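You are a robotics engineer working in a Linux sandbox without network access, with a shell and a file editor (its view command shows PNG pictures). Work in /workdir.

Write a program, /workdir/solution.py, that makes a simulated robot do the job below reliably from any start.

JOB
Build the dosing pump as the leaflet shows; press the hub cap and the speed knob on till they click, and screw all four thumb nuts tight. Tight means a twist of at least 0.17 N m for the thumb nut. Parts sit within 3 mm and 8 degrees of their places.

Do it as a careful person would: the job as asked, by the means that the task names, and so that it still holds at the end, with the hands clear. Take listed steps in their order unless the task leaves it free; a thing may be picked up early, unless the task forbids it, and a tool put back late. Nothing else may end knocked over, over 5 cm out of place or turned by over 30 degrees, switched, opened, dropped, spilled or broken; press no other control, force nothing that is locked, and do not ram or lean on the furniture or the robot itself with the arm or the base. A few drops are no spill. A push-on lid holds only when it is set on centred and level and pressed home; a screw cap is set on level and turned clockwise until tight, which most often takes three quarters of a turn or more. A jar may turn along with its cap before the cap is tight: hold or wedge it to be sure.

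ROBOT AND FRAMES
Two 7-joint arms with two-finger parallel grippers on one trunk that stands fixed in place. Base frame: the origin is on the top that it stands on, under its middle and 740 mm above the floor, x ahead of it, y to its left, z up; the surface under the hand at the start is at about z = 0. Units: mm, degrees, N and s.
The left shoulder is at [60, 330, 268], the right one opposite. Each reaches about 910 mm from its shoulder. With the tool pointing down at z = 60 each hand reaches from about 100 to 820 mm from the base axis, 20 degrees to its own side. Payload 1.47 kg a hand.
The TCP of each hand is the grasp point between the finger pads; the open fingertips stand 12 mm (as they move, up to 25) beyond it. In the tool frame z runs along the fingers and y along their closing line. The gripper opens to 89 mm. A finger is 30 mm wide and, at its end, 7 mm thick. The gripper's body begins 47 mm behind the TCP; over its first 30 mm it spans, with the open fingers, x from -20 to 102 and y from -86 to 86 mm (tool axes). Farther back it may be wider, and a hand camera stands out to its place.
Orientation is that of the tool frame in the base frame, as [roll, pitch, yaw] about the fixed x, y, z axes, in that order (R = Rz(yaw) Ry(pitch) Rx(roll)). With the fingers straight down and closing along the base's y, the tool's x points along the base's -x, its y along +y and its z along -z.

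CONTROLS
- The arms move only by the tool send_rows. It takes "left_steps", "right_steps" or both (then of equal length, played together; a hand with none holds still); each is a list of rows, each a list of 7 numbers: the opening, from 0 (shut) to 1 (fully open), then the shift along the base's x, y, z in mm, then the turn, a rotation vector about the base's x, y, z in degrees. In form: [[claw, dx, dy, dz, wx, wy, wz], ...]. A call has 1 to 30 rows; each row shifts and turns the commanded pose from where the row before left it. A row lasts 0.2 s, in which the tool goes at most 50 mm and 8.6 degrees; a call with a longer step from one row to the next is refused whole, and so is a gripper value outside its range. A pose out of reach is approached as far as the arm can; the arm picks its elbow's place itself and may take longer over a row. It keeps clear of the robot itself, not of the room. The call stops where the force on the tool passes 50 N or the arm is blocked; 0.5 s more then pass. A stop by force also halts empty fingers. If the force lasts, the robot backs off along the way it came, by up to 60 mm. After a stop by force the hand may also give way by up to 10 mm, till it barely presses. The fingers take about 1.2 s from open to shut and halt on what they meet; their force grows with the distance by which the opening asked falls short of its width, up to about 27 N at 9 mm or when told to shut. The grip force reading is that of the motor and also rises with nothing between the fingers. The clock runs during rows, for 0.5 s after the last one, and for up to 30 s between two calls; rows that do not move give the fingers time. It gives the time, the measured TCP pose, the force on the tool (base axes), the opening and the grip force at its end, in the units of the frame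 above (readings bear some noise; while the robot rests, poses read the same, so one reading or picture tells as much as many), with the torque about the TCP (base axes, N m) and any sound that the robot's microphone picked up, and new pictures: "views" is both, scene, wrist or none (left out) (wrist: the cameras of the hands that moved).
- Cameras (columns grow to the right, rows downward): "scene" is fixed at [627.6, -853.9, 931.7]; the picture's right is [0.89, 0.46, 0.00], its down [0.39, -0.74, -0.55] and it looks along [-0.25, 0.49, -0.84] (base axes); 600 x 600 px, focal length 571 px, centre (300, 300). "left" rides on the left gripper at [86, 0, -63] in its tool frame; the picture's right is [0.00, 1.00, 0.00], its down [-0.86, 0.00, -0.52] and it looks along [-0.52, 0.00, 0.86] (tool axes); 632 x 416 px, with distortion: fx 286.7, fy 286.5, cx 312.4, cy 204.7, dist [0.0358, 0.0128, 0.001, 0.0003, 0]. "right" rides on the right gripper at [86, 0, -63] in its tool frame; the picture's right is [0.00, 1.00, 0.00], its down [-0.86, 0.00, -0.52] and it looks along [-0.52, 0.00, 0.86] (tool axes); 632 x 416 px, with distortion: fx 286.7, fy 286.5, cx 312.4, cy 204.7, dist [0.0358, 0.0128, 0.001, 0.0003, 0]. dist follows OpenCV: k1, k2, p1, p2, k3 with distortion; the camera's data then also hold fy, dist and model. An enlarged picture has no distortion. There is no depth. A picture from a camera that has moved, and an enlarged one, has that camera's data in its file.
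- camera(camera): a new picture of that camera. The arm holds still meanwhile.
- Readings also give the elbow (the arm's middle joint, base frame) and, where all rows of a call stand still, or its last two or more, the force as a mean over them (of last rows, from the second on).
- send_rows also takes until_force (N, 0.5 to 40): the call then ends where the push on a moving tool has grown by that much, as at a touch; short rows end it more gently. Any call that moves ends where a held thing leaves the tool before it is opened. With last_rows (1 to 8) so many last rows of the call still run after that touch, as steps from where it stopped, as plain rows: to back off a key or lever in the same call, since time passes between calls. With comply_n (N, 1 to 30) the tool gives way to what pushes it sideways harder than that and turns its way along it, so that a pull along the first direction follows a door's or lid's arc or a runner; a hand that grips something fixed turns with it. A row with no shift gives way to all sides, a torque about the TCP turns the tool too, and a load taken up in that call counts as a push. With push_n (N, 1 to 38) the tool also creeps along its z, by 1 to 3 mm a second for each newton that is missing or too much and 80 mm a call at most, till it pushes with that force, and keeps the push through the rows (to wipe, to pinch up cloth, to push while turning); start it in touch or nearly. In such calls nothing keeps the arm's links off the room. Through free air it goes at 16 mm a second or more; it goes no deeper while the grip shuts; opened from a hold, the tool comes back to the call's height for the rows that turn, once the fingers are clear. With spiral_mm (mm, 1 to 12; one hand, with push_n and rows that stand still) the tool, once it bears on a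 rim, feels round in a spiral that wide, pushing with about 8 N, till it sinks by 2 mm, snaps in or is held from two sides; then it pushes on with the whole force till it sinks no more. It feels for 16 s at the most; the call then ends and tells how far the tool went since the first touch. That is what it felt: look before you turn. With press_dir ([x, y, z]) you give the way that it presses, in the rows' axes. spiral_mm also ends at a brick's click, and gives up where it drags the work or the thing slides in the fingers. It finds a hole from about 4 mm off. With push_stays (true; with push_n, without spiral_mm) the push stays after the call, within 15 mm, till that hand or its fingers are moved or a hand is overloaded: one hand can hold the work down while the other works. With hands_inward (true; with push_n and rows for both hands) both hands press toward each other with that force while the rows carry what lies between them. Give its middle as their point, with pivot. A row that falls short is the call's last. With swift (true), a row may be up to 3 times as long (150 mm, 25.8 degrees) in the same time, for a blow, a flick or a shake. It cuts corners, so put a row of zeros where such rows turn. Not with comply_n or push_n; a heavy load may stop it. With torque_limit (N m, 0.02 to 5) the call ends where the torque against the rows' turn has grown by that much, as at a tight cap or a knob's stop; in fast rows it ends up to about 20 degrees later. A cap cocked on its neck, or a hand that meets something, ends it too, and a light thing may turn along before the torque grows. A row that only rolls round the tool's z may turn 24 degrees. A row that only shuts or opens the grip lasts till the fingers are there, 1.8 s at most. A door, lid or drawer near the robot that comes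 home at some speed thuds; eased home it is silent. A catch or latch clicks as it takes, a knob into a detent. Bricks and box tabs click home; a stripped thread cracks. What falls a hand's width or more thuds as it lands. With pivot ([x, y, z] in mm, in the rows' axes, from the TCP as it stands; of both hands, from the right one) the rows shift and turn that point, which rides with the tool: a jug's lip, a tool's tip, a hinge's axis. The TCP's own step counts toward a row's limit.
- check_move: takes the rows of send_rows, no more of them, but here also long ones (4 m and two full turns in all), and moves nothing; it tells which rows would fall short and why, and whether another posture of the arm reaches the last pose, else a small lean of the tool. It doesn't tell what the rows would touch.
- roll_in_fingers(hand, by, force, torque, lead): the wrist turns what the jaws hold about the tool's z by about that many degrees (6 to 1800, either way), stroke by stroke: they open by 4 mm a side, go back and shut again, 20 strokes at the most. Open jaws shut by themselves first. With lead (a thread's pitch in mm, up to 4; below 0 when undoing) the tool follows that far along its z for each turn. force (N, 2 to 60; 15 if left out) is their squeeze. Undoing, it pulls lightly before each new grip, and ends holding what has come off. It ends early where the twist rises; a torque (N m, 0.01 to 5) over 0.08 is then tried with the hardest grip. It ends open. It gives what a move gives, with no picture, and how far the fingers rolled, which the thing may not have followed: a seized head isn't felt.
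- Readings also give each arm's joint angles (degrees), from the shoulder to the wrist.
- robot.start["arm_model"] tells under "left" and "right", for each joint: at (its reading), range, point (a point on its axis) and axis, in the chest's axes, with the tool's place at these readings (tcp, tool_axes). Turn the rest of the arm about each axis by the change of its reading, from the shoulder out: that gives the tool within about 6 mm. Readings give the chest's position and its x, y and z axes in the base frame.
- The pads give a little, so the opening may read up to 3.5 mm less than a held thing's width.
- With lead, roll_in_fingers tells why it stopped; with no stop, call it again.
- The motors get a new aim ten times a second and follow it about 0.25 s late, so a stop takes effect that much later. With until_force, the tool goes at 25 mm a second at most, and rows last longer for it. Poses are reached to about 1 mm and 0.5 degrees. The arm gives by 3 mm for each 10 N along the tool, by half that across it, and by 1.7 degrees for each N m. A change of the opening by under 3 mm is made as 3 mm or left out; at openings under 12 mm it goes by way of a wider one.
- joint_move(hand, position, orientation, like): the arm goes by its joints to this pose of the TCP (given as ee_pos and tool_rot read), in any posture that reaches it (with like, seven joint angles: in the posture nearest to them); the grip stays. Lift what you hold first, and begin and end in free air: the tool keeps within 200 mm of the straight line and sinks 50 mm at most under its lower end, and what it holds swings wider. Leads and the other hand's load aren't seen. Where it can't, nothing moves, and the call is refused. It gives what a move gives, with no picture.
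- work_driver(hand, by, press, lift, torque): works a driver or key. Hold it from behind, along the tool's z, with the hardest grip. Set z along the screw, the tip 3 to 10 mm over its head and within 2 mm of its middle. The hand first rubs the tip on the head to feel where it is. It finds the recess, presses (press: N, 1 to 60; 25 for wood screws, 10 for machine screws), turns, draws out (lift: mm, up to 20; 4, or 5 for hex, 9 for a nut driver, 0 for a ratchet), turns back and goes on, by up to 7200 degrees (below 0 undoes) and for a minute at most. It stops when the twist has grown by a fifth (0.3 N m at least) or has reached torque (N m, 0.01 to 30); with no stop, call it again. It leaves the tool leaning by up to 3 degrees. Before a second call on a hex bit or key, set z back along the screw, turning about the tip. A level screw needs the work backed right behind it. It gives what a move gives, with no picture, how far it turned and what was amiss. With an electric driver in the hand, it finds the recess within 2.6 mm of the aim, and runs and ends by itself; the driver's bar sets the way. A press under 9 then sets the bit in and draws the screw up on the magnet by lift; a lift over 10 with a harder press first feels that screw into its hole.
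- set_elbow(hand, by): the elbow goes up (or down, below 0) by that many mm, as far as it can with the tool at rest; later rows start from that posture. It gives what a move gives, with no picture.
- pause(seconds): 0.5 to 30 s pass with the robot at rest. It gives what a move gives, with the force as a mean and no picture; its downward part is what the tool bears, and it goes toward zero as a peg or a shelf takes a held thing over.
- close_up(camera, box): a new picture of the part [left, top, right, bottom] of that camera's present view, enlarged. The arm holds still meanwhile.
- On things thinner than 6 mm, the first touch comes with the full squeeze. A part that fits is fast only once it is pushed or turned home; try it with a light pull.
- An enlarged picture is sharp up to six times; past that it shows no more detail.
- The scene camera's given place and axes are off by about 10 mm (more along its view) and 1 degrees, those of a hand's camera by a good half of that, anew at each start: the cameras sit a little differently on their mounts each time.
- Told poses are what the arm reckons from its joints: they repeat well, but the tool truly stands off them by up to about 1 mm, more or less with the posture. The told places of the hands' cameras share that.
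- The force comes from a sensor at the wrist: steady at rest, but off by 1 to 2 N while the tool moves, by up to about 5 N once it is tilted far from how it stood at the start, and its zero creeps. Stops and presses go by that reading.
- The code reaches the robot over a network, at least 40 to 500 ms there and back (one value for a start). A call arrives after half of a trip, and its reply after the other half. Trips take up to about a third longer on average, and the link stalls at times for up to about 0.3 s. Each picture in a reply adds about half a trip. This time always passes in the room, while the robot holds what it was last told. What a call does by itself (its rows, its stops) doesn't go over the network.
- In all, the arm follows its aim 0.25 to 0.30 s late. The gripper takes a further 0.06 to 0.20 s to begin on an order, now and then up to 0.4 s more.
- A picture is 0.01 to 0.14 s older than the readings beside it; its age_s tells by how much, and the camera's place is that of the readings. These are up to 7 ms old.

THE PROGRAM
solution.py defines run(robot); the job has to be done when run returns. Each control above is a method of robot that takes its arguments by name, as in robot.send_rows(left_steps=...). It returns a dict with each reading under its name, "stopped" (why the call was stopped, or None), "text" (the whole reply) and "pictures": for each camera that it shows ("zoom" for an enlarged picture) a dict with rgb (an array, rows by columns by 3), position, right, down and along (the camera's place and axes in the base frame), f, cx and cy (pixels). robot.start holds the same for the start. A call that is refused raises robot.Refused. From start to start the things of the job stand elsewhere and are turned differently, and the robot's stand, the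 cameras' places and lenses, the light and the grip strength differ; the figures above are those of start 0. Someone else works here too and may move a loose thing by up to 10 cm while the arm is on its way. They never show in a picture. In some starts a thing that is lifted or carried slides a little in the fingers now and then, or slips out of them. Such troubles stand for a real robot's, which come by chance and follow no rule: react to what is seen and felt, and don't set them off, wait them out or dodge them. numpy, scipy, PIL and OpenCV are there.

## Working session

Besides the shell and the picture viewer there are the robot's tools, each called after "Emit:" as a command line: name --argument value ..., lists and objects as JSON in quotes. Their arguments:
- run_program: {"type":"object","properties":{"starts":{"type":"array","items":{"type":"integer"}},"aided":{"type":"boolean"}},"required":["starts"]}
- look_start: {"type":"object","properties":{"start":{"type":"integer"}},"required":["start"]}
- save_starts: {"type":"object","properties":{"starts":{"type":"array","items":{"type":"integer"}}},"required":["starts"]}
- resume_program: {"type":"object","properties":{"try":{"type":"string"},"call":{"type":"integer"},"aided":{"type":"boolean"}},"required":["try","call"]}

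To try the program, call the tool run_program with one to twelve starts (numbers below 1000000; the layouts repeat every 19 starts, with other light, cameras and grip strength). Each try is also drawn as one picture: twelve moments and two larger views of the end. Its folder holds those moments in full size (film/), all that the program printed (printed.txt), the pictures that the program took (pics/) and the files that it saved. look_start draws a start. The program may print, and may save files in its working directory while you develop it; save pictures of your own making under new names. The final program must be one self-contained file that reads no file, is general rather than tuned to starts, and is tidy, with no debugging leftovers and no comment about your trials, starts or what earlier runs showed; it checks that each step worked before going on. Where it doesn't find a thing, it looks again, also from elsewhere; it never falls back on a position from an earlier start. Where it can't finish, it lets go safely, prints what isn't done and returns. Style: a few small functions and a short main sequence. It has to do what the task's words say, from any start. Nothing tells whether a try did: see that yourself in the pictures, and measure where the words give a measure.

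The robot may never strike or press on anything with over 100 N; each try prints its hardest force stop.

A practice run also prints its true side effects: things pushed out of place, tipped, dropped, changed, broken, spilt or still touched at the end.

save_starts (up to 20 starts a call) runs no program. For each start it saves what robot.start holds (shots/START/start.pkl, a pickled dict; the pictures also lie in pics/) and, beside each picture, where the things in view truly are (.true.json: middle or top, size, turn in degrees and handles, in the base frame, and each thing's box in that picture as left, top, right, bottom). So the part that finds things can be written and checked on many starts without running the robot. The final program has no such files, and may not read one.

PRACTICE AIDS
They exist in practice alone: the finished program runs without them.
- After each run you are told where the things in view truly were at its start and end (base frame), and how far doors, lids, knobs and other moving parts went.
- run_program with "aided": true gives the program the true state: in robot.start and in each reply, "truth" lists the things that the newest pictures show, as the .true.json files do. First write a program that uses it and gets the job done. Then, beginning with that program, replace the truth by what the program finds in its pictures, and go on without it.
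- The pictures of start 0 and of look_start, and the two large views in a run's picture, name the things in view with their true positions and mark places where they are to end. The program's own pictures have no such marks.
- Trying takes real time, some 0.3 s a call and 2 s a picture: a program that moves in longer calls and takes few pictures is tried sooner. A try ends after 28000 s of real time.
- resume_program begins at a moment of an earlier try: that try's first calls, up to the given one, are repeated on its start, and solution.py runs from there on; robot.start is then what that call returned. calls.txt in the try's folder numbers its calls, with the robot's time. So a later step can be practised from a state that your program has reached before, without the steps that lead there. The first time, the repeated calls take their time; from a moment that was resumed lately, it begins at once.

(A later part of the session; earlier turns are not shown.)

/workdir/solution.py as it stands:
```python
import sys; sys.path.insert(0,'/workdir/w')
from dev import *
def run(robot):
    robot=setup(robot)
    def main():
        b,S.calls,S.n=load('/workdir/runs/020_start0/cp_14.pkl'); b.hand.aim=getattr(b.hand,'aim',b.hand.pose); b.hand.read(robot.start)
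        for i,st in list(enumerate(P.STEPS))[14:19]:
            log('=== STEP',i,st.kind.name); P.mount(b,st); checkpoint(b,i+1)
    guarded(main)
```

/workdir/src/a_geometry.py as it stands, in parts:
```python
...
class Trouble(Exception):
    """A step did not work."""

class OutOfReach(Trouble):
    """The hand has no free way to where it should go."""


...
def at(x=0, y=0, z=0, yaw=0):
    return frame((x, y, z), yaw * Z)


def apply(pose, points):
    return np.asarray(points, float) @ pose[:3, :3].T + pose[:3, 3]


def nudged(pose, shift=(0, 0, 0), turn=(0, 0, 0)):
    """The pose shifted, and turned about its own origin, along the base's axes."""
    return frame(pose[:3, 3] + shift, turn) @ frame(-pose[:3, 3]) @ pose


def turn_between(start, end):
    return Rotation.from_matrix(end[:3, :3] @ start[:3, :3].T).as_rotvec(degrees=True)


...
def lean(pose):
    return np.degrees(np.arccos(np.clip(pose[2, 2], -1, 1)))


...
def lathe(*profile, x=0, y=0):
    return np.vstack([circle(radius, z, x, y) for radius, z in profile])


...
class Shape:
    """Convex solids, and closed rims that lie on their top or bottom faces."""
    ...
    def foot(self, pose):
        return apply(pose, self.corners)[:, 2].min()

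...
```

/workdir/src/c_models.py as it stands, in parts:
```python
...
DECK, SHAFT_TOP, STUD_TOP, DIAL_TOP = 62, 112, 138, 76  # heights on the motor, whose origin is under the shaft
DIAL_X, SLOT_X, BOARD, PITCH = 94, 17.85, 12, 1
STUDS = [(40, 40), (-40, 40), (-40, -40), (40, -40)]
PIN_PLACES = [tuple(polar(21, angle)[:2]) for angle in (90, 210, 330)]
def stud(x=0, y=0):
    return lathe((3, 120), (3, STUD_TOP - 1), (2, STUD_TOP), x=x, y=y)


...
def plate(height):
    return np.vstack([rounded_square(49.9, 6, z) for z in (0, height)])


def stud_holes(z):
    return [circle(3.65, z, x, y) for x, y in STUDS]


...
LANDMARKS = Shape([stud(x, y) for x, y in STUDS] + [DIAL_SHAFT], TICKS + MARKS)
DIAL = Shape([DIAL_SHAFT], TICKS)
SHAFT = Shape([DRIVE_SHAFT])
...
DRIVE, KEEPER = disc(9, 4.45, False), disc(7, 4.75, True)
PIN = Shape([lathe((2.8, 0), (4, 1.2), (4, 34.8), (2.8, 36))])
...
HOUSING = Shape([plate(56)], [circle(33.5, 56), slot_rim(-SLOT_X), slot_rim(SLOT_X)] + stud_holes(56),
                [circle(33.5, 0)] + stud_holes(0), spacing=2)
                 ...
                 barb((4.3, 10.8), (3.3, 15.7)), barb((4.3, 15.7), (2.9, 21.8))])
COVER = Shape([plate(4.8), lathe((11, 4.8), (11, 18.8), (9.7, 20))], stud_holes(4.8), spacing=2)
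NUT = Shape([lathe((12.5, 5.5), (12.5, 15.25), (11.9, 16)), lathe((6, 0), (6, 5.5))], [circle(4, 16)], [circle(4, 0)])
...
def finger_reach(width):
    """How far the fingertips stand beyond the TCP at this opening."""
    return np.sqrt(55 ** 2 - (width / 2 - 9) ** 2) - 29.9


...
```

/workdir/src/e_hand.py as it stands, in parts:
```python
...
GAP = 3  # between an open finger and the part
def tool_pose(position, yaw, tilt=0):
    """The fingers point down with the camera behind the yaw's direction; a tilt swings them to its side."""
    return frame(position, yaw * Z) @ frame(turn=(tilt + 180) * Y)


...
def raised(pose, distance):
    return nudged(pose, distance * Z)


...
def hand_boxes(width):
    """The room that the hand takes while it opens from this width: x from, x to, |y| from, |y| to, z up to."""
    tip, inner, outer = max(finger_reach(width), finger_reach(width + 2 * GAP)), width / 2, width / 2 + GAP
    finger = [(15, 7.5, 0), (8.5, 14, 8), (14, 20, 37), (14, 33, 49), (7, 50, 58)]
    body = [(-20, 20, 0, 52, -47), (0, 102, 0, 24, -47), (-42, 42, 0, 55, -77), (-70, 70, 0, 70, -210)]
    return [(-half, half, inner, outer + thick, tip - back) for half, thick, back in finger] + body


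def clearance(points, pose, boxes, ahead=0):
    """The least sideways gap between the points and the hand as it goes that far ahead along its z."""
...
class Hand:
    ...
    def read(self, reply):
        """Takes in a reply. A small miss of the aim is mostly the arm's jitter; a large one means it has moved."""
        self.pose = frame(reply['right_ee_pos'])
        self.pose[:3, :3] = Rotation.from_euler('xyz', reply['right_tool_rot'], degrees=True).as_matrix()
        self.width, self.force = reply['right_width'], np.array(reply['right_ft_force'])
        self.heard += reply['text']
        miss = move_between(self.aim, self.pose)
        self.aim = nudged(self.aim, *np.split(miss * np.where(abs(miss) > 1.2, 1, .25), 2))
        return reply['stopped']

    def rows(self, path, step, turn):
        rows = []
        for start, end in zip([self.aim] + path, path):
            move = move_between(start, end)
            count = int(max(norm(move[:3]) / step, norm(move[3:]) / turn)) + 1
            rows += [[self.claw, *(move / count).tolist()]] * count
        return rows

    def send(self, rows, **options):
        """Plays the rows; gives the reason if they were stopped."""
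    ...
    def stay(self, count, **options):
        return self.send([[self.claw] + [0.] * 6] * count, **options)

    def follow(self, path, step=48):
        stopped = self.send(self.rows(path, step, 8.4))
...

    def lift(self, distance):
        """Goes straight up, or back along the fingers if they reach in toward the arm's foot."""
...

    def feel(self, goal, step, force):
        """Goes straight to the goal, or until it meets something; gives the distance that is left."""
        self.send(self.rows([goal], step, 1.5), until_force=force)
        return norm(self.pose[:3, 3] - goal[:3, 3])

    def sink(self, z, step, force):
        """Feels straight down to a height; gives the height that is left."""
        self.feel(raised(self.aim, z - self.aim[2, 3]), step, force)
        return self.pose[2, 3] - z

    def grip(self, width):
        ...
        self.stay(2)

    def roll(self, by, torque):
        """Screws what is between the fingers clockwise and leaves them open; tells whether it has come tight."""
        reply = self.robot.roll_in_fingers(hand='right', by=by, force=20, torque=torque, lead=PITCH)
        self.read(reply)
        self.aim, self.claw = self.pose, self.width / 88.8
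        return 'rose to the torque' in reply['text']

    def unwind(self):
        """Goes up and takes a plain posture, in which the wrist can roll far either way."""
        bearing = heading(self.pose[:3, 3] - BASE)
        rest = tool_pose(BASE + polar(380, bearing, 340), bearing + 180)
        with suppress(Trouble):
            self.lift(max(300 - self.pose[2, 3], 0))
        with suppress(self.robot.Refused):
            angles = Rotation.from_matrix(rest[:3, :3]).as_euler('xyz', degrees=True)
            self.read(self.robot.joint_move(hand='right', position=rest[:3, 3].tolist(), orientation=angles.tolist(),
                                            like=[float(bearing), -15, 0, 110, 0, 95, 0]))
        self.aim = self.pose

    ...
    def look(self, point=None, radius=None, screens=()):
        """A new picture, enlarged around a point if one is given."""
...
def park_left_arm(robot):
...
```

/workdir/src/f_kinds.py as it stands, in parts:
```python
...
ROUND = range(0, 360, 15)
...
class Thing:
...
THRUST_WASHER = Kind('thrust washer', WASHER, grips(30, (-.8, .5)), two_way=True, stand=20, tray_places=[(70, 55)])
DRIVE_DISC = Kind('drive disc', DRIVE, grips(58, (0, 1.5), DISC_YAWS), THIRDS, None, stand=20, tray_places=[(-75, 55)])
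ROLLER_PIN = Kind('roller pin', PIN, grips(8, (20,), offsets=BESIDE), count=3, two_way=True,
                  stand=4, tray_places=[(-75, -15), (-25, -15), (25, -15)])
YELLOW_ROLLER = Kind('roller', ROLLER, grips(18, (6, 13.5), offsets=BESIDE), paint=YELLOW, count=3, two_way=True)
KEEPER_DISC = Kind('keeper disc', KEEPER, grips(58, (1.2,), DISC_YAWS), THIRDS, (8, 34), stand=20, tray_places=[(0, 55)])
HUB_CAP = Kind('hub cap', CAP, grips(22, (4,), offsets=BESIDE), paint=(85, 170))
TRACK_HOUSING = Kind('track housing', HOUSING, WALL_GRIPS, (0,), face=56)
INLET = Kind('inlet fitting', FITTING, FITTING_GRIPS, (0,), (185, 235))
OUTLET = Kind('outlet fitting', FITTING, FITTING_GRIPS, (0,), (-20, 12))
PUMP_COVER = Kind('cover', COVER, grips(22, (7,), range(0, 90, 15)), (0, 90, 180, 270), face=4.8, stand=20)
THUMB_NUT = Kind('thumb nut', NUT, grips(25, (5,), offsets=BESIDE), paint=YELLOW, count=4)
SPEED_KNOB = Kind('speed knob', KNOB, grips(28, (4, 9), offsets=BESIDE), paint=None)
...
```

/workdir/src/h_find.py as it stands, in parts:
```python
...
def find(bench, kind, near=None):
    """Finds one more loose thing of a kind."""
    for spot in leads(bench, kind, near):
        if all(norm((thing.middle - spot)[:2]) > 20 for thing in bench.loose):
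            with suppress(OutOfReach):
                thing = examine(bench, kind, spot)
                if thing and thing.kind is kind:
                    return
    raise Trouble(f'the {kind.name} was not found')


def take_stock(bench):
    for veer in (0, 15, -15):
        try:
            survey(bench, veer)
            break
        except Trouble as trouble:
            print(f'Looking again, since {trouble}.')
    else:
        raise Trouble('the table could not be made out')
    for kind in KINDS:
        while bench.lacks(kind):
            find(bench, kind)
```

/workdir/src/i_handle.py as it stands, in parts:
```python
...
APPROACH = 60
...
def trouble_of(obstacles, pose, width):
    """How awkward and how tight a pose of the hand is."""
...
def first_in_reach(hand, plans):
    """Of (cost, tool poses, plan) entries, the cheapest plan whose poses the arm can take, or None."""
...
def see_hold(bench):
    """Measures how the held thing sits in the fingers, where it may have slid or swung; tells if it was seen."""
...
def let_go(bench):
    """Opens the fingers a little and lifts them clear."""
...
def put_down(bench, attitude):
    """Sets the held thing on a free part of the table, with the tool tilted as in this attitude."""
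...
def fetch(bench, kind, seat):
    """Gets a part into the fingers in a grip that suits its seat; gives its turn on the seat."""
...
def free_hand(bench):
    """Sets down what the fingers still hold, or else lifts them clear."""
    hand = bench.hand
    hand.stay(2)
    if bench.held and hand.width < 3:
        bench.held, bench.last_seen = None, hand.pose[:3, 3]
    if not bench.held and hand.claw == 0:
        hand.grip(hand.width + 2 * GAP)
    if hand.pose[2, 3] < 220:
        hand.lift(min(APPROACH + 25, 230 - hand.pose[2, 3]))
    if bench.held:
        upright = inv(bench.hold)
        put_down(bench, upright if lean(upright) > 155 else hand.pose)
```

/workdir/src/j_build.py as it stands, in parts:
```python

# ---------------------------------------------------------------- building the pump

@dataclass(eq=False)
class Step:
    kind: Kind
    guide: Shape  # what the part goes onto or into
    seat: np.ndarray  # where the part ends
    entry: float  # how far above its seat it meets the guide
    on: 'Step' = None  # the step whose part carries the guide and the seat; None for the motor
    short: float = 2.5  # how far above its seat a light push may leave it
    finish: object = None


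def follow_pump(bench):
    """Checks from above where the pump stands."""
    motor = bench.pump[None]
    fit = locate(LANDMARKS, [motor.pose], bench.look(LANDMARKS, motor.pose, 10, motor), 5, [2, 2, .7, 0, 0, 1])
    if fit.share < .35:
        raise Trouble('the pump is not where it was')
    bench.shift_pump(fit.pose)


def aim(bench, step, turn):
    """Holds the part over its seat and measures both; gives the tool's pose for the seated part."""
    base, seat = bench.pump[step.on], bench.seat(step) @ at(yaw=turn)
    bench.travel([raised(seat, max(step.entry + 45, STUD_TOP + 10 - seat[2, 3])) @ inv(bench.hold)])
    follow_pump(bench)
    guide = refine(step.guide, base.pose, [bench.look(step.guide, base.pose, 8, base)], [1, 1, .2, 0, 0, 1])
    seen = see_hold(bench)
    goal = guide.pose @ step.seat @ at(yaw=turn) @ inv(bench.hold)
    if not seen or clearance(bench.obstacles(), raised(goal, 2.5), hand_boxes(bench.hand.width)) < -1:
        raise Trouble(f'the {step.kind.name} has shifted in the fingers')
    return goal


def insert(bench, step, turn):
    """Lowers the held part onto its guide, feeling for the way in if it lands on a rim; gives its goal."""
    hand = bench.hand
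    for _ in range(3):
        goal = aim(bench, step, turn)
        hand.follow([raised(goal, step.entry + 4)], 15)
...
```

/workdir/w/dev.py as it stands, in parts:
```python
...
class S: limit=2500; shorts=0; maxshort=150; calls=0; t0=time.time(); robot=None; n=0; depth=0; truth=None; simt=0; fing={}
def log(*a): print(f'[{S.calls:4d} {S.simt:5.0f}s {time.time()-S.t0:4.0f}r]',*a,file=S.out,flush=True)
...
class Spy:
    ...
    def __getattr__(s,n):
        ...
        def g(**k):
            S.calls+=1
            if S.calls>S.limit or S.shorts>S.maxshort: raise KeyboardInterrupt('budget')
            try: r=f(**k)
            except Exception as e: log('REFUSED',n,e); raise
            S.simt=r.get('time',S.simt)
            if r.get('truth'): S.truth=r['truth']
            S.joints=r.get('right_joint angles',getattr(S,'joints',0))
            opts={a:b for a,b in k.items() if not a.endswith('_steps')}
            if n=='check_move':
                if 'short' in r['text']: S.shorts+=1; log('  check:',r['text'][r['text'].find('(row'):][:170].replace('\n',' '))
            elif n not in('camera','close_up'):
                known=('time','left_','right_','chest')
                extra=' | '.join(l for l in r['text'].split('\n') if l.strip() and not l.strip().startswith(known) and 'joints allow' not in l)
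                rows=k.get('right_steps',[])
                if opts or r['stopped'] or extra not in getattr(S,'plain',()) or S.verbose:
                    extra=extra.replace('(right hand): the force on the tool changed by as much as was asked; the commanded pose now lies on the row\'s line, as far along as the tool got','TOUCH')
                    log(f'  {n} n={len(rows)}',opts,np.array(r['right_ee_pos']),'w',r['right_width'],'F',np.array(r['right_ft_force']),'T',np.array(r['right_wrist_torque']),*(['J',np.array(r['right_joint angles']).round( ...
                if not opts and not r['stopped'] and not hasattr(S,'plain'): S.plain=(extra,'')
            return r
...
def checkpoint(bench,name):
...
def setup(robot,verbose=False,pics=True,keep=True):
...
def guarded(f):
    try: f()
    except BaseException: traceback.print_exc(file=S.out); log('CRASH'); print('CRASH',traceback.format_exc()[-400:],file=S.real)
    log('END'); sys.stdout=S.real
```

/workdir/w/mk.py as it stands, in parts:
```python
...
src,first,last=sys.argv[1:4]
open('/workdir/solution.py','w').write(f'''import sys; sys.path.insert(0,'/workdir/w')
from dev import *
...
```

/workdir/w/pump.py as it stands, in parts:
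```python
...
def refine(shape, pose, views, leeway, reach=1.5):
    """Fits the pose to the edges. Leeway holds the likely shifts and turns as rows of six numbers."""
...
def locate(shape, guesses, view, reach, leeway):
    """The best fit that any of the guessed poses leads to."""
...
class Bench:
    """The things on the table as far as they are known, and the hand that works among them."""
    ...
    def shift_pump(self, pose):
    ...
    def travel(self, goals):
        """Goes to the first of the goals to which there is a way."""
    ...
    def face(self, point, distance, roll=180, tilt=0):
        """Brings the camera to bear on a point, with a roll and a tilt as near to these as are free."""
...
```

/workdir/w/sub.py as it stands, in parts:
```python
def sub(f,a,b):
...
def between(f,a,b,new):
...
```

View /workdir/w/m1.png

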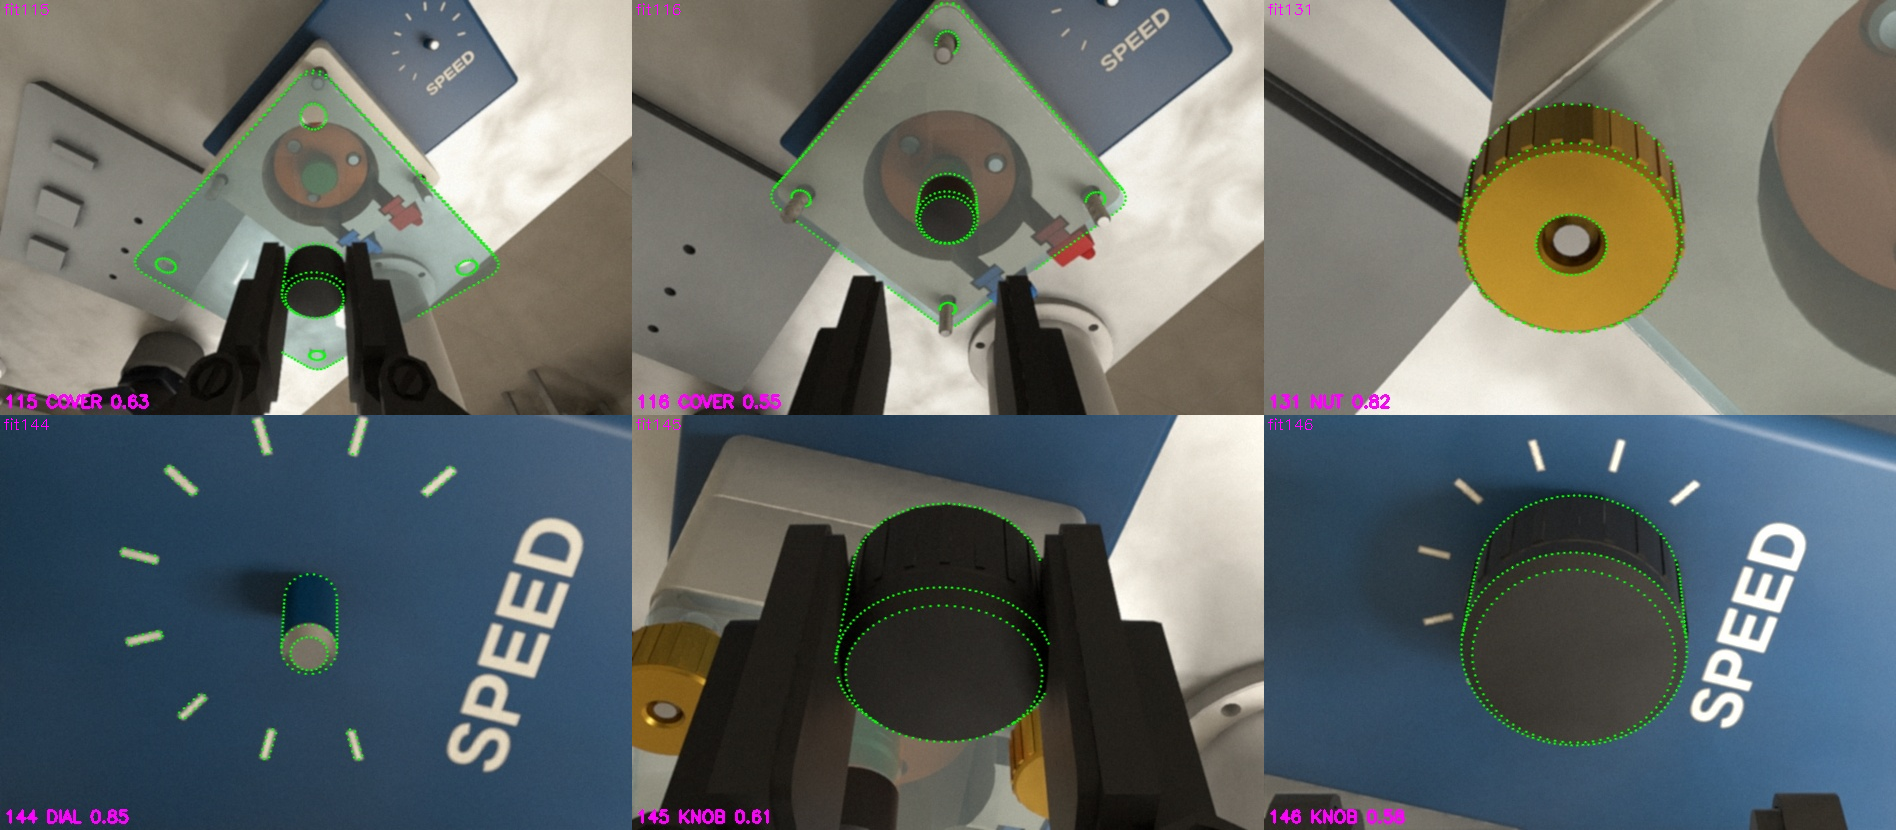

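```bash
cd /workdir && cat > /tmp/e1.py <<'EOF'
import sys; sys.path.insert(0,'/workdir/w')
from sub import *
sub('src/e_hand.py',"self.heard += reply['text']","self.heard += str(reply.get('heard') or '')")
between('src/e_hand.py','    def feel(','    def sink(','''    def feel(self, goal, step, force):
        """Goes straight to the goal, or until it meets something, and eases off; gives the distance left."""
        stopped = self.send(self.rows([goal], step, 1.5), until_force=force)
        left = norm(self.pose[:3, 3] - goal[:3, 3])
        if not stopped and left > 1.5 and norm(self.force) > 3:
            self.aim = goal
            self.send(self.rows([self.pose], 10, 1.5))
        return left

''')
sub('src/c_models.py','COVER = Shape([plate(4.8), lathe((11, 4.8), (11, 18.8), (9.7, 20))], stud_holes(4.8), spacing=2)','COVER = Shape([plate(5), lathe((11, 5), (11, 18.8), (9.7, 20))], stud_holes(5), spacing=2)')
sub('src/f_kinds.py','face=4.8','face=5')
open('/workdir/src/j_build.py','w').write('''

# ---------------------------------------------------------------- building the pump

@dataclass(eq=False)
class Step:
    kind: Kind
    guide: Shape  # what the part goes onto or into
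    seat: np.ndarray  # where the part ends
    entry: float  # how far above its seat it meets the guide
    on: 'Step' = None  # the step whose part carries the guide and the seat; None for the motor
    fasten: object = None
    proud: float = 0  # how far above its seat it rests until it is fastened


def follow_pump(bench):
    """Checks from above where the pump stands."""
    motor = bench.pump[None]
    fit = locate(LANDMARKS, [motor.pose], bench.look(LANDMARKS, motor.pose, 10, motor), 5, [2, 2, .7, 0, 0, 1])
    if fit.share < .35:
        raise Trouble('the pump is not where it was')
    bench.shift_pump(fit.pose)


def aim(bench, step, turn):
    """Holds the part over its seat and measures both; gives the tool's pose for the seated part."""
    base, seat = bench.pump[step.on], bench.seat(step) @ at(yaw=turn)
    bench.travel([raised(seat, max(step.entry + 45, STUD_TOP + 10 - seat[2, 3])) @ inv(bench.hold)])
    follow_pump(bench)
    guide = refine(step.guide, base.pose, [bench.look(step.guide, base.pose, 8, base)], [1, 1, .2, 0, 0, 1])
    seen = see_hold(bench)
    goal = guide.pose @ step.seat @ at(yaw=turn) @ inv(bench.hold)
    if not seen or clearance(bench.obstacles(), raised(goal, 2.5), hand_boxes(bench.hand.width)) < -1:
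        raise Trouble(f'the {step.kind.name} has shifted in the fingers')
    return goal


def insert(bench, step, turn):
    """Lowers the held part along its guide, feeling for the way in if it lands on a rim."""
    hand = bench.hand
    for _ in range(3):
        goal = aim(bench, step, turn)
        entry, bottom = goal[2, 3] + step.entry, goal[2, 3] + step.proud
        hand.follow([raised(goal, step.entry + 4)], 15)
        if hand.sink(entry - 4, 1, 8) < 1.5:
            hand.sink(bottom - 3, 2, 6)
        if hand.pose[2, 3] > bottom + 2.5:
            hand.stay(3, push_n=10, spiral_mm=3)
            hand.sink(bottom - 3, 2, 4)
        if hand.width < 3:
            raise Trouble(f'the {step.kind.name} has slipped out')
        if hand.pose[2, 3] < bottom + 2.5:
            return
        hand.lift(entry + 20 - hand.pose[2, 3])
    raise Trouble(f'the {step.kind.name} does not go in')


def check_seat(bench, step, seat):
    """Looks whether the part sits at this pose, from other sides if need be, and notes it."""
    shape = step.kind.shape
    for roll in (120, 240, None):
        fit = refine(shape, seat, [bench.look(shape, seat, 10, bench.pump.get(step))], [.7, .7, 1.5, 1, 1, 2], 2.5)
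        if fit.share > .45 and norm((fit.pose - seat)[:3, 3]) < 2.8 and norm(turn_between(seat, fit.pose)) < 7:
            bench.pump[step] = Thing(shape, fit.pose, step.kind)
            return
        if roll:
            with suppress(OutOfReach):
                bench.face(apply(seat, shape.middle), 60 + shape.radius, roll)
    raise Trouble(f'the {step.kind.name} is not in its place')


def place(bench, step):
    turn = fetch(bench, step.kind, raised(bench.seat(step), step.proud))
    bench.hand.heard = ''
    insert(bench, step, turn)
    let_go(bench)
    check_seat(bench, step, bench.seat(step) @ at(z=step.proud, yaw=turn))


def hover(bench, thing, height, width):
    """Brings the fingers over a mounted part; gives the pose with their tips this high above its foot."""
    hand, obstacles = bench.hand, bench.obstacles(thing)
    poses = [tool_pose(thing.pose[:3, 3] + (height + finger_reach(width)) * Z, yaw) for yaw in ROUND]
    pose = first_in_reach(hand, [(trouble_of(obstacles, pose, width), [pose], pose) for pose in poses])
    if pose is None:
        raise OutOfReach(f'the {thing.kind.name} is out of reach')
    hand.grip(width and width + 2 * GAP)
    bench.travel([raised(pose, 30)])
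    follow_pump(bench)
    return nudged(pose, (thing.pose - pose)[:3, 3] * (1, 1, 0))


def press(bench, step):
    """Presses a part home with the shut fingertips, harder each time, until it clicks."""
    hand, thing = bench.hand, bench.pump[step]
    top = hover(bench, thing, thing.shape.corners[:, 2].max(), 0)
    hand.follow([raised(top, 4)], 15)
    for force in (14, 21, 28, 35):
        hand.sink(top[2, 3] - 20, 1, force)
        if 'snap' in hand.heard or 'click' in hand.heard:
            hand.lift(APPROACH)
            return
    raise Trouble(f'the {step.kind.name} does not click')


def screw(bench, step):
    """Runs a thumb nut down its stud until the wrist feels it tight."""
    hand, nut = bench.hand, bench.pump[step]
    turns = (nut.pose - bench.seat(step))[2, 3] / PITCH + 3
    if hand.feel(hover(bench, nut, 6, 25), 5, 6) > 2.5:
        raise Trouble('something is in the way of the thumb nut')
    tight = hand.roll(turns, TIGHT)
    hand.lift(APPROACH)
    nut.pose = nudged(nut.pose, (bench.seat(step) - nut.pose)[2, 3] * Z)
    check_seat(bench, step, nut.pose)
    hand.unwind()
    if not tight:
        raise Trouble('the thumb nut does not come tight')


def persist(task, bench, step):
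    """Does a task; after a mishap it frees the hand and starts the task over."""
    for attempt in range(6):
        try:
            if attempt:
                free_hand(bench)
            return task(bench, step)
        except Trouble as trouble:
            if attempt == 5 or isinstance(trouble, Lost):
                raise
            print(f'Trying again, since {trouble}.')


def leaflet_steps():
    drive = Step(DRIVE_DISC, SHAFT, at(z=DECK + 4), 46)
    pins = [Step(ROLLER_PIN, DRIVE, at(x, y, 3), 6, drive) for x, y in PIN_PLACES]
    housing = Step(TRACK_HOUSING, LANDMARKS, at(z=DECK), 76)
    return [Step(THRUST_WASHER, SHAFT, at(z=DECK), 50), drive, *pins,
            *(Step(YELLOW_ROLLER, PIN, at(z=6), 30, pin) for pin in pins),
            Step(KEEPER_DISC, SHAFT, at(z=95), 17),
            Step(HUB_CAP, SHAFT, at(z=103), 9, fasten=press, proud=1),
            housing,
            Step(INLET, HOUSING, at(-SLOT_X, -57, 26), 30, housing),
            Step(OUTLET, HOUSING, at(SLOT_X, -57, 26), 30, housing),
            Step(PUMP_COVER, LANDMARKS, at(z=118), 20),
            *(Step(THUMB_NUT, Shape([stud(*STUDS[i])]), at(*STUDS[i], 123), 15, fasten=screw, proud=6.3) for i in (0, 2, 1, 3)),
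            Step(SPEED_KNOB, DIAL, at(DIAL_X, 0, 63), 13, fasten=press, proud=1)]


STEPS = leaflet_steps()


def mount(bench, step):
    persist(place, bench, step)
    if step.fasten:
        persist(step.fasten, bench, step)


def run(robot):
    bench, remaining = Bench(robot), list(STEPS)
    try:
        park_left_arm(robot)
        take_stock(bench)
        while remaining:
            mount(bench, remaining[0])
            remaining.pop(0)
        print('The pump is built.')
    except (Trouble, robot.Refused) as trouble:
        print(f'Stopped, since {trouble}. Not done:', ', '.join(step.kind.name for step in remaining))
        with suppress(Trouble, robot.Refused):
            free_hand(bench)
    bench.hand.unwind()
''')
between('src/e_hand.py','    def roll(self','    def unwind(','''    def roll(self, turns, torque):
        """Screws down what is between the fingers and leaves them open; tells whether it has come tight."""
        left, tight = turns * 360, False
        while left > 30 and not tight:
            reply = self.robot.roll_in_fingers(hand='right', by=min(left, 1800), force=20, torque=torque, lead=PITCH)
            self.read(reply)
            self.aim, self.claw = self.pose, self.width / 88.8
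            left, tight = left - max(reply['fingers rolled'], 120), 'rose to the torque' in reply['text']
        return tight

''')
sub('src/c_models.py','DIAL_X, SLOT_X, BOARD, PITCH = 94, 17.85, 12, 1','DIAL_X, SLOT_X, BOARD = 94, 17.85, 12\nPITCH, TIGHT = 1, .24  # of a thumb nut: mm a turn, and N m with a margin over the 0.17 asked for')
sub('src/a_geometry.py','''class OutOfReach(Trouble):''','''class Lost(Trouble):
    """A part is nowhere to be seen."""


class OutOfReach(Trouble):''')
sub('src/h_find.py',"raise Trouble(f'the {kind.name} was not found')","raise Lost(f'the {kind.name} was not found')")
sub('src/h_find.py','''def take_stock(bench):
''','''def take_stock(bench):
    bench.hand.lift(max(380 - bench.hand.pose[2, 3], 0))
''')
sub('src/i_handle.py','''        put_down(bench, upright if lean(upright) > 155 else hand.pose)
''','''        put_down(bench, upright if lean(upright) > 155 else hand.pose)
    hand.unwind()
''')
sub('w/dev.py',"            if r.get('truth')","            if n=='roll_in_fingers' or 'heard' in r['text']: log('  keys',{a:b for a,b in r.items() if not a.startswith(('left_','right_','chest','text','pictures','truth'))})\n            if r.get('truth')")
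EOF
python3 /tmp/e1.py && python3 w/build.py && cat > w/full.py <<'EOF'
import sys
quick='quick' in sys.argv
open('/workdir/solution.py','w').write(f'''import sys; sys.path.insert(0,'/workdir/w')
from dev import *
def run(robot):
    robot=setup(robot)
    if {quick}:
        for st in P.STEPS:
            if st.fasten is P.screw: st.fasten=None
    m=P.mount; t=P.take_stock
    def mount(b,st):
        i=P.STEPS.index(st); log('=== STEP',i,st.kind.name); m(b,st); checkpoint(b,i+1)
    def stock(b): t(b); checkpoint(b,'stock')
    P.mount=mount; P.take_stock=stock
    guarded(lambda:P.run(robot))
''')
EOF
python3 - <<'EOF'
import sys; sys.path.insert(0,'/workdir/w')
from sub import *
sub('w/dev.py',"log('END'); sys.stdout=S.real","log('END'); sys.stdout=S.real; print(''.join(l for l in open('log.txt') if l.startswith(('Trying','Stopped','The pump','Looking')))[-900:])")
EOF
python3 w/full.py quick; nproc
```

```text
2
```

Emit:
run_program --starts '[20,29,30,31]'

```text
start 20: the program ran to its end; ended at 487 s after 479 calls; force stops 0; side effects: dp hub is still touched; picture: runs/023_start20/film.png
truly, at the start (base frame, mm): pump motor middle [333.0, -313.0, 69.0], turned 81.0 degrees; thrust washer middle [297.0, -108.0, 22.0], turned -48.0 degrees; drive disc middle [200.0, 0.0, 25.0], turned -48.0 degrees; roller middle [367.0, -73.0, 9.0], turned 132.0 degrees; roller pin middle [181.0, -85.0, 22.0], turned -48.0 degrees; roller pin middle [215.0, -122.0, 22.0], turned -48.0 degrees; roller middle [444.0, -175.0, 10.0], turned 81.0 degrees; keeper disc middle [250.0, -56.0, 24.0], turned -48.0 degrees; track housing middle [454.0, -440.0, 28.0], turned 133.0 degrees; inlet fitting middle [596.0, -342.0, 15.0], turned 126.0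 degrees; outlet fitting middle [633.0, -583.0, 27.0], turned 164.0 degrees; pump cover middle [635.0, -458.0, 30.0], turned -45.0 degrees; hub cap middle [79.0, -163.0, 7.0], turned 176.0 degrees; speed knob middle [103.0, -209.0, 9.0], turned -165.0 degrees; thumb nut middle [753.0, -446.0, 8.0], turned -43.0 degrees; thumb nut middle [478.0, -566.0, 8.0], turned -62.0 degrees
truly, at the end (base frame, mm): pump motor middle [333.0, -313.0, 69.0], turned 81.0 degrees; thrust washer middle [328.0, -343.0, 64.0], turned -176.0 degrees; drive disc middle [328.0, -343.0, 70.0], turned -159.0 degrees; roller middle [342.0, -326.0, 85.0], turned -148.0 degrees; roller pin middle [342.0, -326.0, 87.0], turned -74.0 degrees; roller middle [307.0, -339.0, 85.0], turned 86.0 degrees; keeper disc middle [328.0, -343.0, 98.0], turned -159.0 degrees; track housing middle [454.0, -440.0, 28.0], turned 133.0 degrees; inlet fitting middle [596.0, -342.0, 15.0], turned 126.0 degrees; outlet fitting middle [633.0, -583.0, 27.0], turned 164.0 degrees; pump cover middle [635.0, -458.0, 30.0], turned -45.0 degrees; hub cap middle [65.0, 38.0, 317.0], turned -128.0 degrees; speed knob middle [103.0, -209.0, 9.0], turned -165.0 degrees; thumb nut middle [753.0, -446.0, 8.0], turned -43.0 degrees; thumb nut middle [478.0, -566.0, 8.0], turned -62.0 degrees; thumb nut middle [376.0, -541.0, 8.0], turned -41.0 degrees
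Trying again, since there is no free place.
Trying again, since there is no free place.
Trying again, since there is no free place.
Trying again, since there is no free place.
Trying again, since there is no free place.
Stopped, since there is no free place. Not done: hub cap, track housing, inlet fitting, outlet fitting, cover, thumb nut, thumb nut, thumb nut, thumb nut, speed knob

start 29: the program ran to its end; ended at 481 s after 401 calls; force stops 0; side effects: none; picture: runs/023_start29/film.png
truly, at the start (base frame, mm): pump motor middle [332.0, -304.0, 69.0], turned -45.0 degrees; thrust washer middle [276.0, -120.0, 22.0], turned -45.0 degrees; drive disc middle [173.0, -18.0, 25.0], turned -45.0 degrees; roller pin middle [124.0, -67.0, 22.0], turned -45.0 degrees; roller pin middle [159.0, -102.0, 22.0], turned -45.0 degrees; roller middle [147.0, -258.0, 9.0], turned -53.0 degrees; roller middle [124.0, -225.0, 10.0], turned 179.0 degrees; keeper disc middle [226.0, -71.0, 24.0], turned -45.0 degrees; track housing middle [452.0, -418.0, 28.0], turned -41.0 degrees; inlet fitting middle [735.0, -423.0, 15.0], turned -152.0 degrees; outlet fitting middle [363.0, -514.0, 15.0], turned 99.0 degrees; pump cover middle [654.0, -449.0, 30.0], turned -47.0 degrees; hub cap middle [196.0, -388.0, 7.0], turned 175.0 degrees; speed knob middle [395.0, -179.0, 9.0], turned 33.0 degrees; thumb nut middle [762.0, -551.0, 8.0], turned -59.0 degrees; thumb nut middle [530.0, -351.0, 8.0], turned -5.0 degrees
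truly, at the end (base frame, mm): pump motor middle [332.0, -304.0, 69.0], turned -45.0 degrees; drive disc middle [311.0, -283.0, 70.0], turned -43.0 degrees; roller pin middle [325.0, -268.0, 87.0], turned -13.0 degrees; roller middle [292.0, -279.0, 85.0], turned -167.0 degrees; roller pin middle [291.0, -279.0, 87.0], turned -118.0 degrees; roller middle [143.0, -290.0, 9.0], turned 3.0 degrees; roller pin middle [318.0, -303.0, 87.0], turned -15.0 degrees; roller middle [318.0, -303.0, 85.0], turned 64.0 degrees; keeper disc middle [226.0, -71.0, 24.0], turned -45.0 degrees; track housing middle [452.0, -418.0, 28.0], turned -41.0 degrees; inlet fitting middle [735.0, -423.0, 15.0], turned -152.0 degrees; outlet fitting middle [363.0, -514.0, 15.0], turned 99.0 degrees; pump cover middle [654.0, -449.0, 30.0], turned -47.0 degrees; hub cap middle [196.0, -388.0, 7.0], turned 175.0 degrees; speed knob middle [395.0, -179.0, 9.0], turned 33.0 degrees; thumb nut middle [762.0, -551.0, 8.0], turned -59.0 degrees
Trying again, since something is in the way of the roller pin.
Trying again, since the arm stopped in row 5 (right hand): the held thing left the tool; the commanded pose is now the measured one.
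Trying again, since the roller cannot be gripped where it lies.
Trying again, since the roller cannot be gripped where it lies.
Trying again, since the roller cannot be gripped where it lies.
Trying again, since the roller cannot be gripped where it lies.
Trying again, since the roller cannot be gripped where it lies.
Stopped, since the roller cannot be gripped where it lies. Not done: roller, keeper disc, hub cap, track housing, inlet fitting, outlet fitting, cover, thumb nut, thumb nut, thumb nut, thumb nut, speed knob

start 30: the program ran to its end; ended at 975 s after 841 calls; force stops 0; side effects: none; picture: runs/023_start30/film.png
truly, at the start (base frame, mm): pump motor middle [332.0, -304.0, 69.0], turned -45.0 degrees; thrust washer middle [269.0, -105.0, 22.0], turned -44.0 degrees; drive disc middle [164.0, -6.0, 25.0], turned -44.0 degrees; roller pin middle [116.0, -56.0, 22.0], turned -44.0 degrees; roller middle [103.0, -209.0, 10.0], turned -121.0 degrees; roller pin middle [152.0, -91.0, 22.0], turned -44.0 degrees; roller pin middle [188.0, -125.0, 22.0], turned -44.0 degrees; roller middle [199.0, -340.0, 10.0], turned 144.0 degrees; keeper disc middle [219.0, -57.0, 24.0], turned -44.0 degrees; track housing middle [505.0, -407.0, 28.0], turned -32.0 degrees; inlet fitting middle [420.0, -535.0, 15.0], turned -149.0 degrees; outlet fitting middle [563.0, -669.0, 11.0], turned -116.0 degrees; pump cover middle [651.0, -491.0, 30.0], turned -41.0 degrees; hub cap middle [425.0, -253.0, 7.0], turned 74.0 degrees; speed knob middle [273.0, -380.0, 9.0], turned 74.0 degrees; thumb nut middle [686.0, -353.0, 8.0], turned -112.0 degrees
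truly, at the end (base frame, mm): pump motor middle [332.0, -304.0, 69.0], turned -45.0 degrees; roller pin middle [317.0, -303.0, 87.0], turned 1.0 degrees; keeper disc middle [312.0, -282.0, 98.0], turned -45.0 degrees; track housing middle [311.0, -282.0, 90.0], turned -45.0 degrees; inlet fitting middle [256.0, -311.0, 102.0], turned -45.0 degrees; outlet fitting middle [282.0, -337.0, 102.0], turned -44.0 degrees; pump cover middle [312.0, -283.0, 128.0], turned -45.0 degrees; hub cap middle [311.0, -283.0, 110.0], turned 44.0 degrees; speed knob middle [378.0, -349.0, 72.0], turned 126.0 degrees; thumb nut middle [311.0, -226.0, 137.0], turned -98.0 degrees; thumb nut middle [368.0, -283.0, 137.0], turned 50.0 degrees; thumb nut middle [255.0, -283.0, 137.0], turned 38.0 degrees; thumb nut middle [311.0, -339.0, 137.0], turned -149.0 degrees; dosing pump leaflet middle [548.0, -73.0, 133.0], turned -29.0 degrees; cover parts board middle [633.0, -548.0, 10.0], turned -41.0 degrees
Trying again, since the arm stopped in row 4 (right hand): the held thing left the tool; the commanded pose is now the measured one.
Trying again, since the outlet fitting was not gripped.
Trying again, since the arm stopped in row 5 (right hand): the held thing left the tool; the commanded pose is now the measured one.
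The pump is built.

start 31: the program ran to its end; ended at 890 s after 669 calls; force stops 0; side effects: none; picture: runs/023_start31/film.png
truly, at the start (base frame, mm): pump motor middle [280.0, -359.0, 69.0], turned 128.0 degrees; thrust washer middle [270.0, -124.0, 22.0], turned -46.0 degrees; drive disc middle [170.0, -19.0, 25.0], turned -46.0 degrees; roller pin middle [119.0, -67.0, 22.0], turned -46.0 degrees; roller middle [110.0, 48.0, 10.0], turned 27.0 degrees; roller middle [79.0, -9.0, 9.0], turned 45.0 degrees; roller middle [49.0, -206.0, 10.0], turned -110.0 degrees; keeper disc middle [221.0, -73.0, 24.0], turned -46.0 degrees; track housing middle [447.0, -441.0, 28.0], turned -46.0 degrees; inlet fitting middle [771.0, -519.0, 9.0], turned -130.0 degrees; outlet fitting middle [511.0, -634.0, 15.0], turned 105.0 degrees; pump cover middle [668.0, -413.0, 30.0], turned -42.0 degrees; hub cap middle [533.0, -404.0, 7.0], turned 174.0 degrees; speed knob middle [418.0, -159.0, 9.0], turned 172.0 degrees; thumb nut middle [620.0, -490.0, 20.0], turned -46.0 degrees; thumb nut middle [424.0, -566.0, 8.0], turned -24.0 degrees
truly, at the end (base frame, mm): pump motor middle [280.0, -359.0, 69.0], turned 129.0 degrees; thrust washer middle [298.0, -383.0, 64.0], turned 134.0 degrees; drive disc middle [299.0, -382.0, 70.0], turned 12.0 degrees; roller pin middle [284.0, -396.0, 87.0], turned -19.0 degrees; roller middle [284.0, -396.0, 85.0], turned 37.0 degrees; roller pin middle [319.0, -390.0, 87.0], turned 180.0 degrees; roller pin middle [295.0, -362.0, 87.0], turned 162.0 degrees; roller middle [295.0, -362.0, 85.0], turned 112.0 degrees; keeper disc middle [299.0, -383.0, 98.0], turned -111.0 degrees; track housing middle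 [298.0, -382.0, 90.0], turned 128.0 degrees; inlet fitting middle [356.0, -359.0, 102.0], turned 128.0 degrees; outlet fitting middle [334.0, -331.0, 102.0], turned 128.0 degrees; pump cover middle [299.0, -383.0, 128.0], turned -52.0 degrees; hub cap middle [299.0, -383.0, 110.0], turned 139.0 degrees; speed knob middle [240.0, -309.0, 72.0], turned -59.0 degrees; thumb nut middle [355.0, -389.0, 137.0], turned -30.0 degrees
The pump is built.
```

```bash
cd /workdir && cat > w/lg.sh <<'EOF'
#!/bin/bash
# usage: lg.sh run from-pattern to-pattern
awk "/$2/{f=1} f{print} f&&/$3/{if(n++>=${4:-0})exit}" runs/$1/log.txt | sed "s/np.float64//g; s/{'position'.*}//; s/send_rows //; s/'until_force'/uf/; s/ T \[[^]]*\]//; s/no clear posture.*//; s/ \+[0-9]*r\]/]/" | cut -c1-${W:-190}
EOF
chmod +x w/lg.sh; for s in 20 29 30 31; do tail -1 runs/023_start$s/log.txt; done; w/lg.sh 023_start20 "STEP 9" "Trying" 0 | uniq -f 3 -w 50
```

```text
[ 479   487s  501r] END
[ 401   480s  423r] END
[ 841   975s  898r] END
[ 669   890s  816r] END
[ 348   448s] === STEP 9 hub cap
[ 348   448s] direct hub cap (77.4,-163.7,12.6 y-0.3 l180.0) None
[ 349   448s] righting hub cap (77.4,-163.7,12.6 y-0.3 l180.0) ('pick', '(60.1,-168.3,26.3 roll33 tilt68.0 wr283)', 'w', (22.0), 'tipping', -90, 'cost', (1.4))
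[ 352   457s]   travel -> (5.7,-183.3,48.2 roll28 tilt68.3 wr332) [ 60. -47. 116. 157.   8.  66. 136.]
[ 353   457s]   fit#104 CAP (78.7,-162.8,12.6 y-0.2 l180.0) d=[1.29 0.88 0.  ] t=[0.   0.   0.07] share=0.68 len=207
[ 355   460s]   n=6 {uf: 6} [  62.1 -167.8   26.3] w 27.7 F [3.2 0.5 0.5] 
[ 355   460s]   feel left 0.8 off goal [ 0.68 -0.38 -0.01] [-0.07 -0.02  0.05]
[ 357   463s] taken w 21.3 hold [-6.   -0.   21.23] nominal [-5.97 -0.   21.69]
[ 358   463s]   check: (row 2: joint 4 at its end (1 is at the shoulder); short by 23.0 mm and 10.0 degrees; another posture of the arm reaches the last pose)
[ 361   463s]   check: (row 2: joint 1, 4 at its end (1 is at the shoulder); short by 16.0 mm and 6.0 degrees; another posture of the arm reaches the last pose)
[ 363   463s]   check: (row 2: joint 4 at its end (1 is at the shoulder); short by 23.0 mm and 10.0 degrees; another posture of the arm reaches the last pose)
[ 366   463s]   check: (row 2: joint 1, 4 at its end (1 is at the shoulder); short by 16.0 mm and 6.0 degrees; another posture of the arm reaches the last pose)
[ 368   463s]   check: (row 2: joint 4 at its end (1 is at the shoulder); short by 24.0 mm and 10.0 degrees; another posture of the arm reaches the last pose)
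Trying again, since there is no free place.
```

```bash
cd /workdir && grep -n "Trying\|STEP" runs/023_start29/log.txt | cut -c1-100; w/lg.sh 023_start29 "STEP 2" "STEP 3" | head -30;  w/lg.sh 023_start29 "STEP 7" "Trying" 1 | uniq -f 3 -w 50
```

```text
105:[  96   160s  156r] === STEP 0 thrust washer
124:[ 118   190s  181r] === STEP 1 drive disc
143:[ 139   218s  205r] === STEP 2 roller pin
149:Trying again, since something is in the way of the roller pin.
172:[ 175   262s  236r] === STEP 3 roller pin
191:[ 196   286s  256r] === STEP 4 roller pin
335:[ 217   314s  281r] === STEP 5 roller
372:[ 254   346s  309r] === STEP 6 roller
399:Trying again, since the arm stopped in row 5 (right hand): the held thing left the tool; the com
467:[ 356   447s  397r] === STEP 7 roller
474:Trying again, since the roller cannot be gripped where it lies.
482:Trying again, since the roller cannot be gripped where it lies.
490:Trying again, since the roller cannot be gripped where it lies.
498:Trying again, since the roller cannot be gripped where it lies.
506:Trying again, since the roller cannot be gripped where it lies.
[ 139   218s] === STEP 2 roller pin
[ 141   218s] direct roller pin (123.9,-67.1,4.0 y-0.0 l0.0) ('pick', '(118.9,-67.1,48.9 roll103 tilt-0.0 wr269)', 'turn', 75)
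[ 144   225s]   travel -> (118.0,-67.3,108.7 roll103 tilt0.0 wr271) [  4. -86.  69. 159.  69.  94.  24.]
[ 145   225s]   fit#56 PIN (123.7,-66.9,4.0 y179.9 l0.0) d=[-0.18  0.19  0.  ] t=[ 0.    0.   -0.09] share=0.90 len=65
[ 147   227s]   n=6 {uf: 6} [118.8 -66.8  76.5] w 13.9 F [-0.2 -0.5  0. ] right hand out of reach, approached as far as the arm can: row 1 (row 1: the arm would meet the robot's body; short 
[ 147   227s]   feel left 27.6 off goal [ 0.12  0.09 27.58] [0.   0.1  0.22]
Trying again, since something is in the way of the roller pin.
[ 151   235s]   joint_move n=0 {'hand': 'right', 'position': [142.8812517792096, 40.85131535901456, 340.0], 'orientation': [180.0, 0.0, 77.40203628398147], 'like': [77.40203628398149, -15, 0
[ 153   238s]   travel -> (123.9,-67.3,148.1 roll180 tilt-0.2 wr271) [ 80. -35.  -4. 162.  -3.  54.   2.]
[ 154   238s]   fit#57 PIN (125.0,-63.3,12.0 y0.1 l0.0) d=[1.12 3.79 0.  ] t=[0.   0.   0.11] share=0.52 len=80
[ 154   238s] examine roller pin [123.86 -67.09  12.05] -> ('roller pin', array([124.98, -63.3 ,  30.05]), '(125.0,-63.3,12.0 y0.1 l0.0)')
[ 156   238s] direct roller pin (159.3,-102.3,4.0 y0.1 l0.0) ('pick', '(155.8,-105.8,48.9 roll158 tilt-0.0 wr244)', 'turn', 75)
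[ 159   242s]   travel -> (156.0,-105.9,108.6 roll158 tilt-0.2 wr245) [ 68. -37.  -2. 170.  -1.  47.  23.]
[ 160   242s]   fit#58 PIN (159.0,-102.2,4.0 y-134.9 l0.0) d=[-0.29  0.1   0.  ] t=[ 0.    0.   -0.01] share=0.92 len=65
[ 162   246s]   n=7 {uf: 6} [ 155.9 -105.7   48.5] w 13.9 F [-0.2 -0.2 -0.3] 
[ 162   246s]   feel left 0.6 off goal [ 0.4   0.04 -0.42] [-0.21 -0.07 -0.01]
[ 164   249s] taken w 7.9 hold [ 4.98  0.   44.14] nominal [ 5.    0.   44.87]
[ 166   252s]   travel -> (286.8,-275.3,192.1 roll136 tilt0.0 wr234) [ 28. -51. -13. 162. -11.  69.  54.]
[ 167   252s]   fit#59 LANDMARKS (311.5,-282.3,0.0 y-44.9 l0.0) d=[-0.01 -0.42  0.04] t=[0.   0.   0.07] share=0.81 len=269
[ 168   252s]   fit#60 DRIVE (311.8,-282.5,66.4 y75.1 l0.3) d=[0.11 0.44 0.02] t=[ 0.    0.   -0.01] share=0.77 len=342
[ 169   252s]   fit#61 PIN (291.4,-276.9,148.1 y150.0 l0.6) d=[0.21 0.99 0.17] t=[-0.19 -0.48 -0.02] share=0.62 len=62
[ 169   252s] hold [ 4.83 -0.99 43.97] axis [ -0.61   0.28 -57.3 ] w 7.9
[ 169   252s] aim (287.2,-275.6,113.3 roll137 tilt-0.4 wr236)
[ 171   257s]   n=8 {uf: 8} [ 287.1 -275.   115. ] w 7.9 F [ 0.   0.  -0.3] 
[ 171   257s]   feel left 0.6 off goal [-0.06  0.6   1.68] [-0.08 -0.26  0.06]
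[ 172   259s]   n=3 {uf: 6} [ 287.5 -274.7  112.9] w 7.9 F [-0.5 -0.1  0.5] stopped in row 3 TOUCH
[ 172   259s]   feel left 2.7 off goal [ 0.34  0.9  -0.42] [-0.06 -0.19  0.04]
[ 175   262s]   fit#62 PIN (291.9,-277.1,68.8 y150.1 l0.0) d=[ 0.59  0.41 -0.45] t=[ 0.06  0.27 -0.01] share=0.94 len=64
[ 175   262s] CHECKPOINT 3 call 175
[ 175   262s] === STEP 3 roller pin
[ 356   447s] === STEP 7 roller
[ 356   447s] direct roller (142.8,-278.7,9.0 y2.7 l90.0) None
[ 357   447s]   check: (row 19: the arm would meet the robot's body; short by 59.0 mm and 0.0 degrees; 
[ 358   447s]   check: (row 23: the arm would meet the robot's body; short by 42.0 mm and 2.0 degrees; 
[ 359   447s]   check: (row 19: the arm would meet the robot's body; short by 60.0 mm and 0.0 degrees; 
[ 360   447s]   check: (row 18: the arm would meet the robot's body; short by 13.0 mm and 2.0 degrees; 
[ 360   447s] righting roller (142.8,-278.7,9.0 y2.7 l90.0) None
Trying again, since the roller cannot be gripped where it lies.
[ 364   456s]   joint_move n=0 {'hand': 'right', 'position': [438.0215251303302, -291.2736970762875, 340.0], 'orientation': [180.0, 1.2722218725854067e-14, 5.849243635439701], 'like': [5.849
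[ 364   456s] direct roller (142.8,-278.7,9.0 y2.7 l90.0) None
[ 365   456s]   check: (row 18: the arm would meet the robot's body; short by 60.0 mm and 2.0 degrees; 
[ 366   456s]   check: (row 16: the arm would meet the robot's body; short by 35.0 mm and 1.0 degrees; 
[ 367   456s]   check: (row 17: the arm would meet the robot's body; short by 49.0 mm and 1.0 degrees; 
[ 368   456s]   check: (row 11: the arm would meet the robot's body; short by 4.0 mm and 0.0 degrees; 
[ 368   456s] righting roller (142.8,-278.7,9.0 y2.7 l90.0) None
Trying again, since the roller cannot be gripped where it lies.
```

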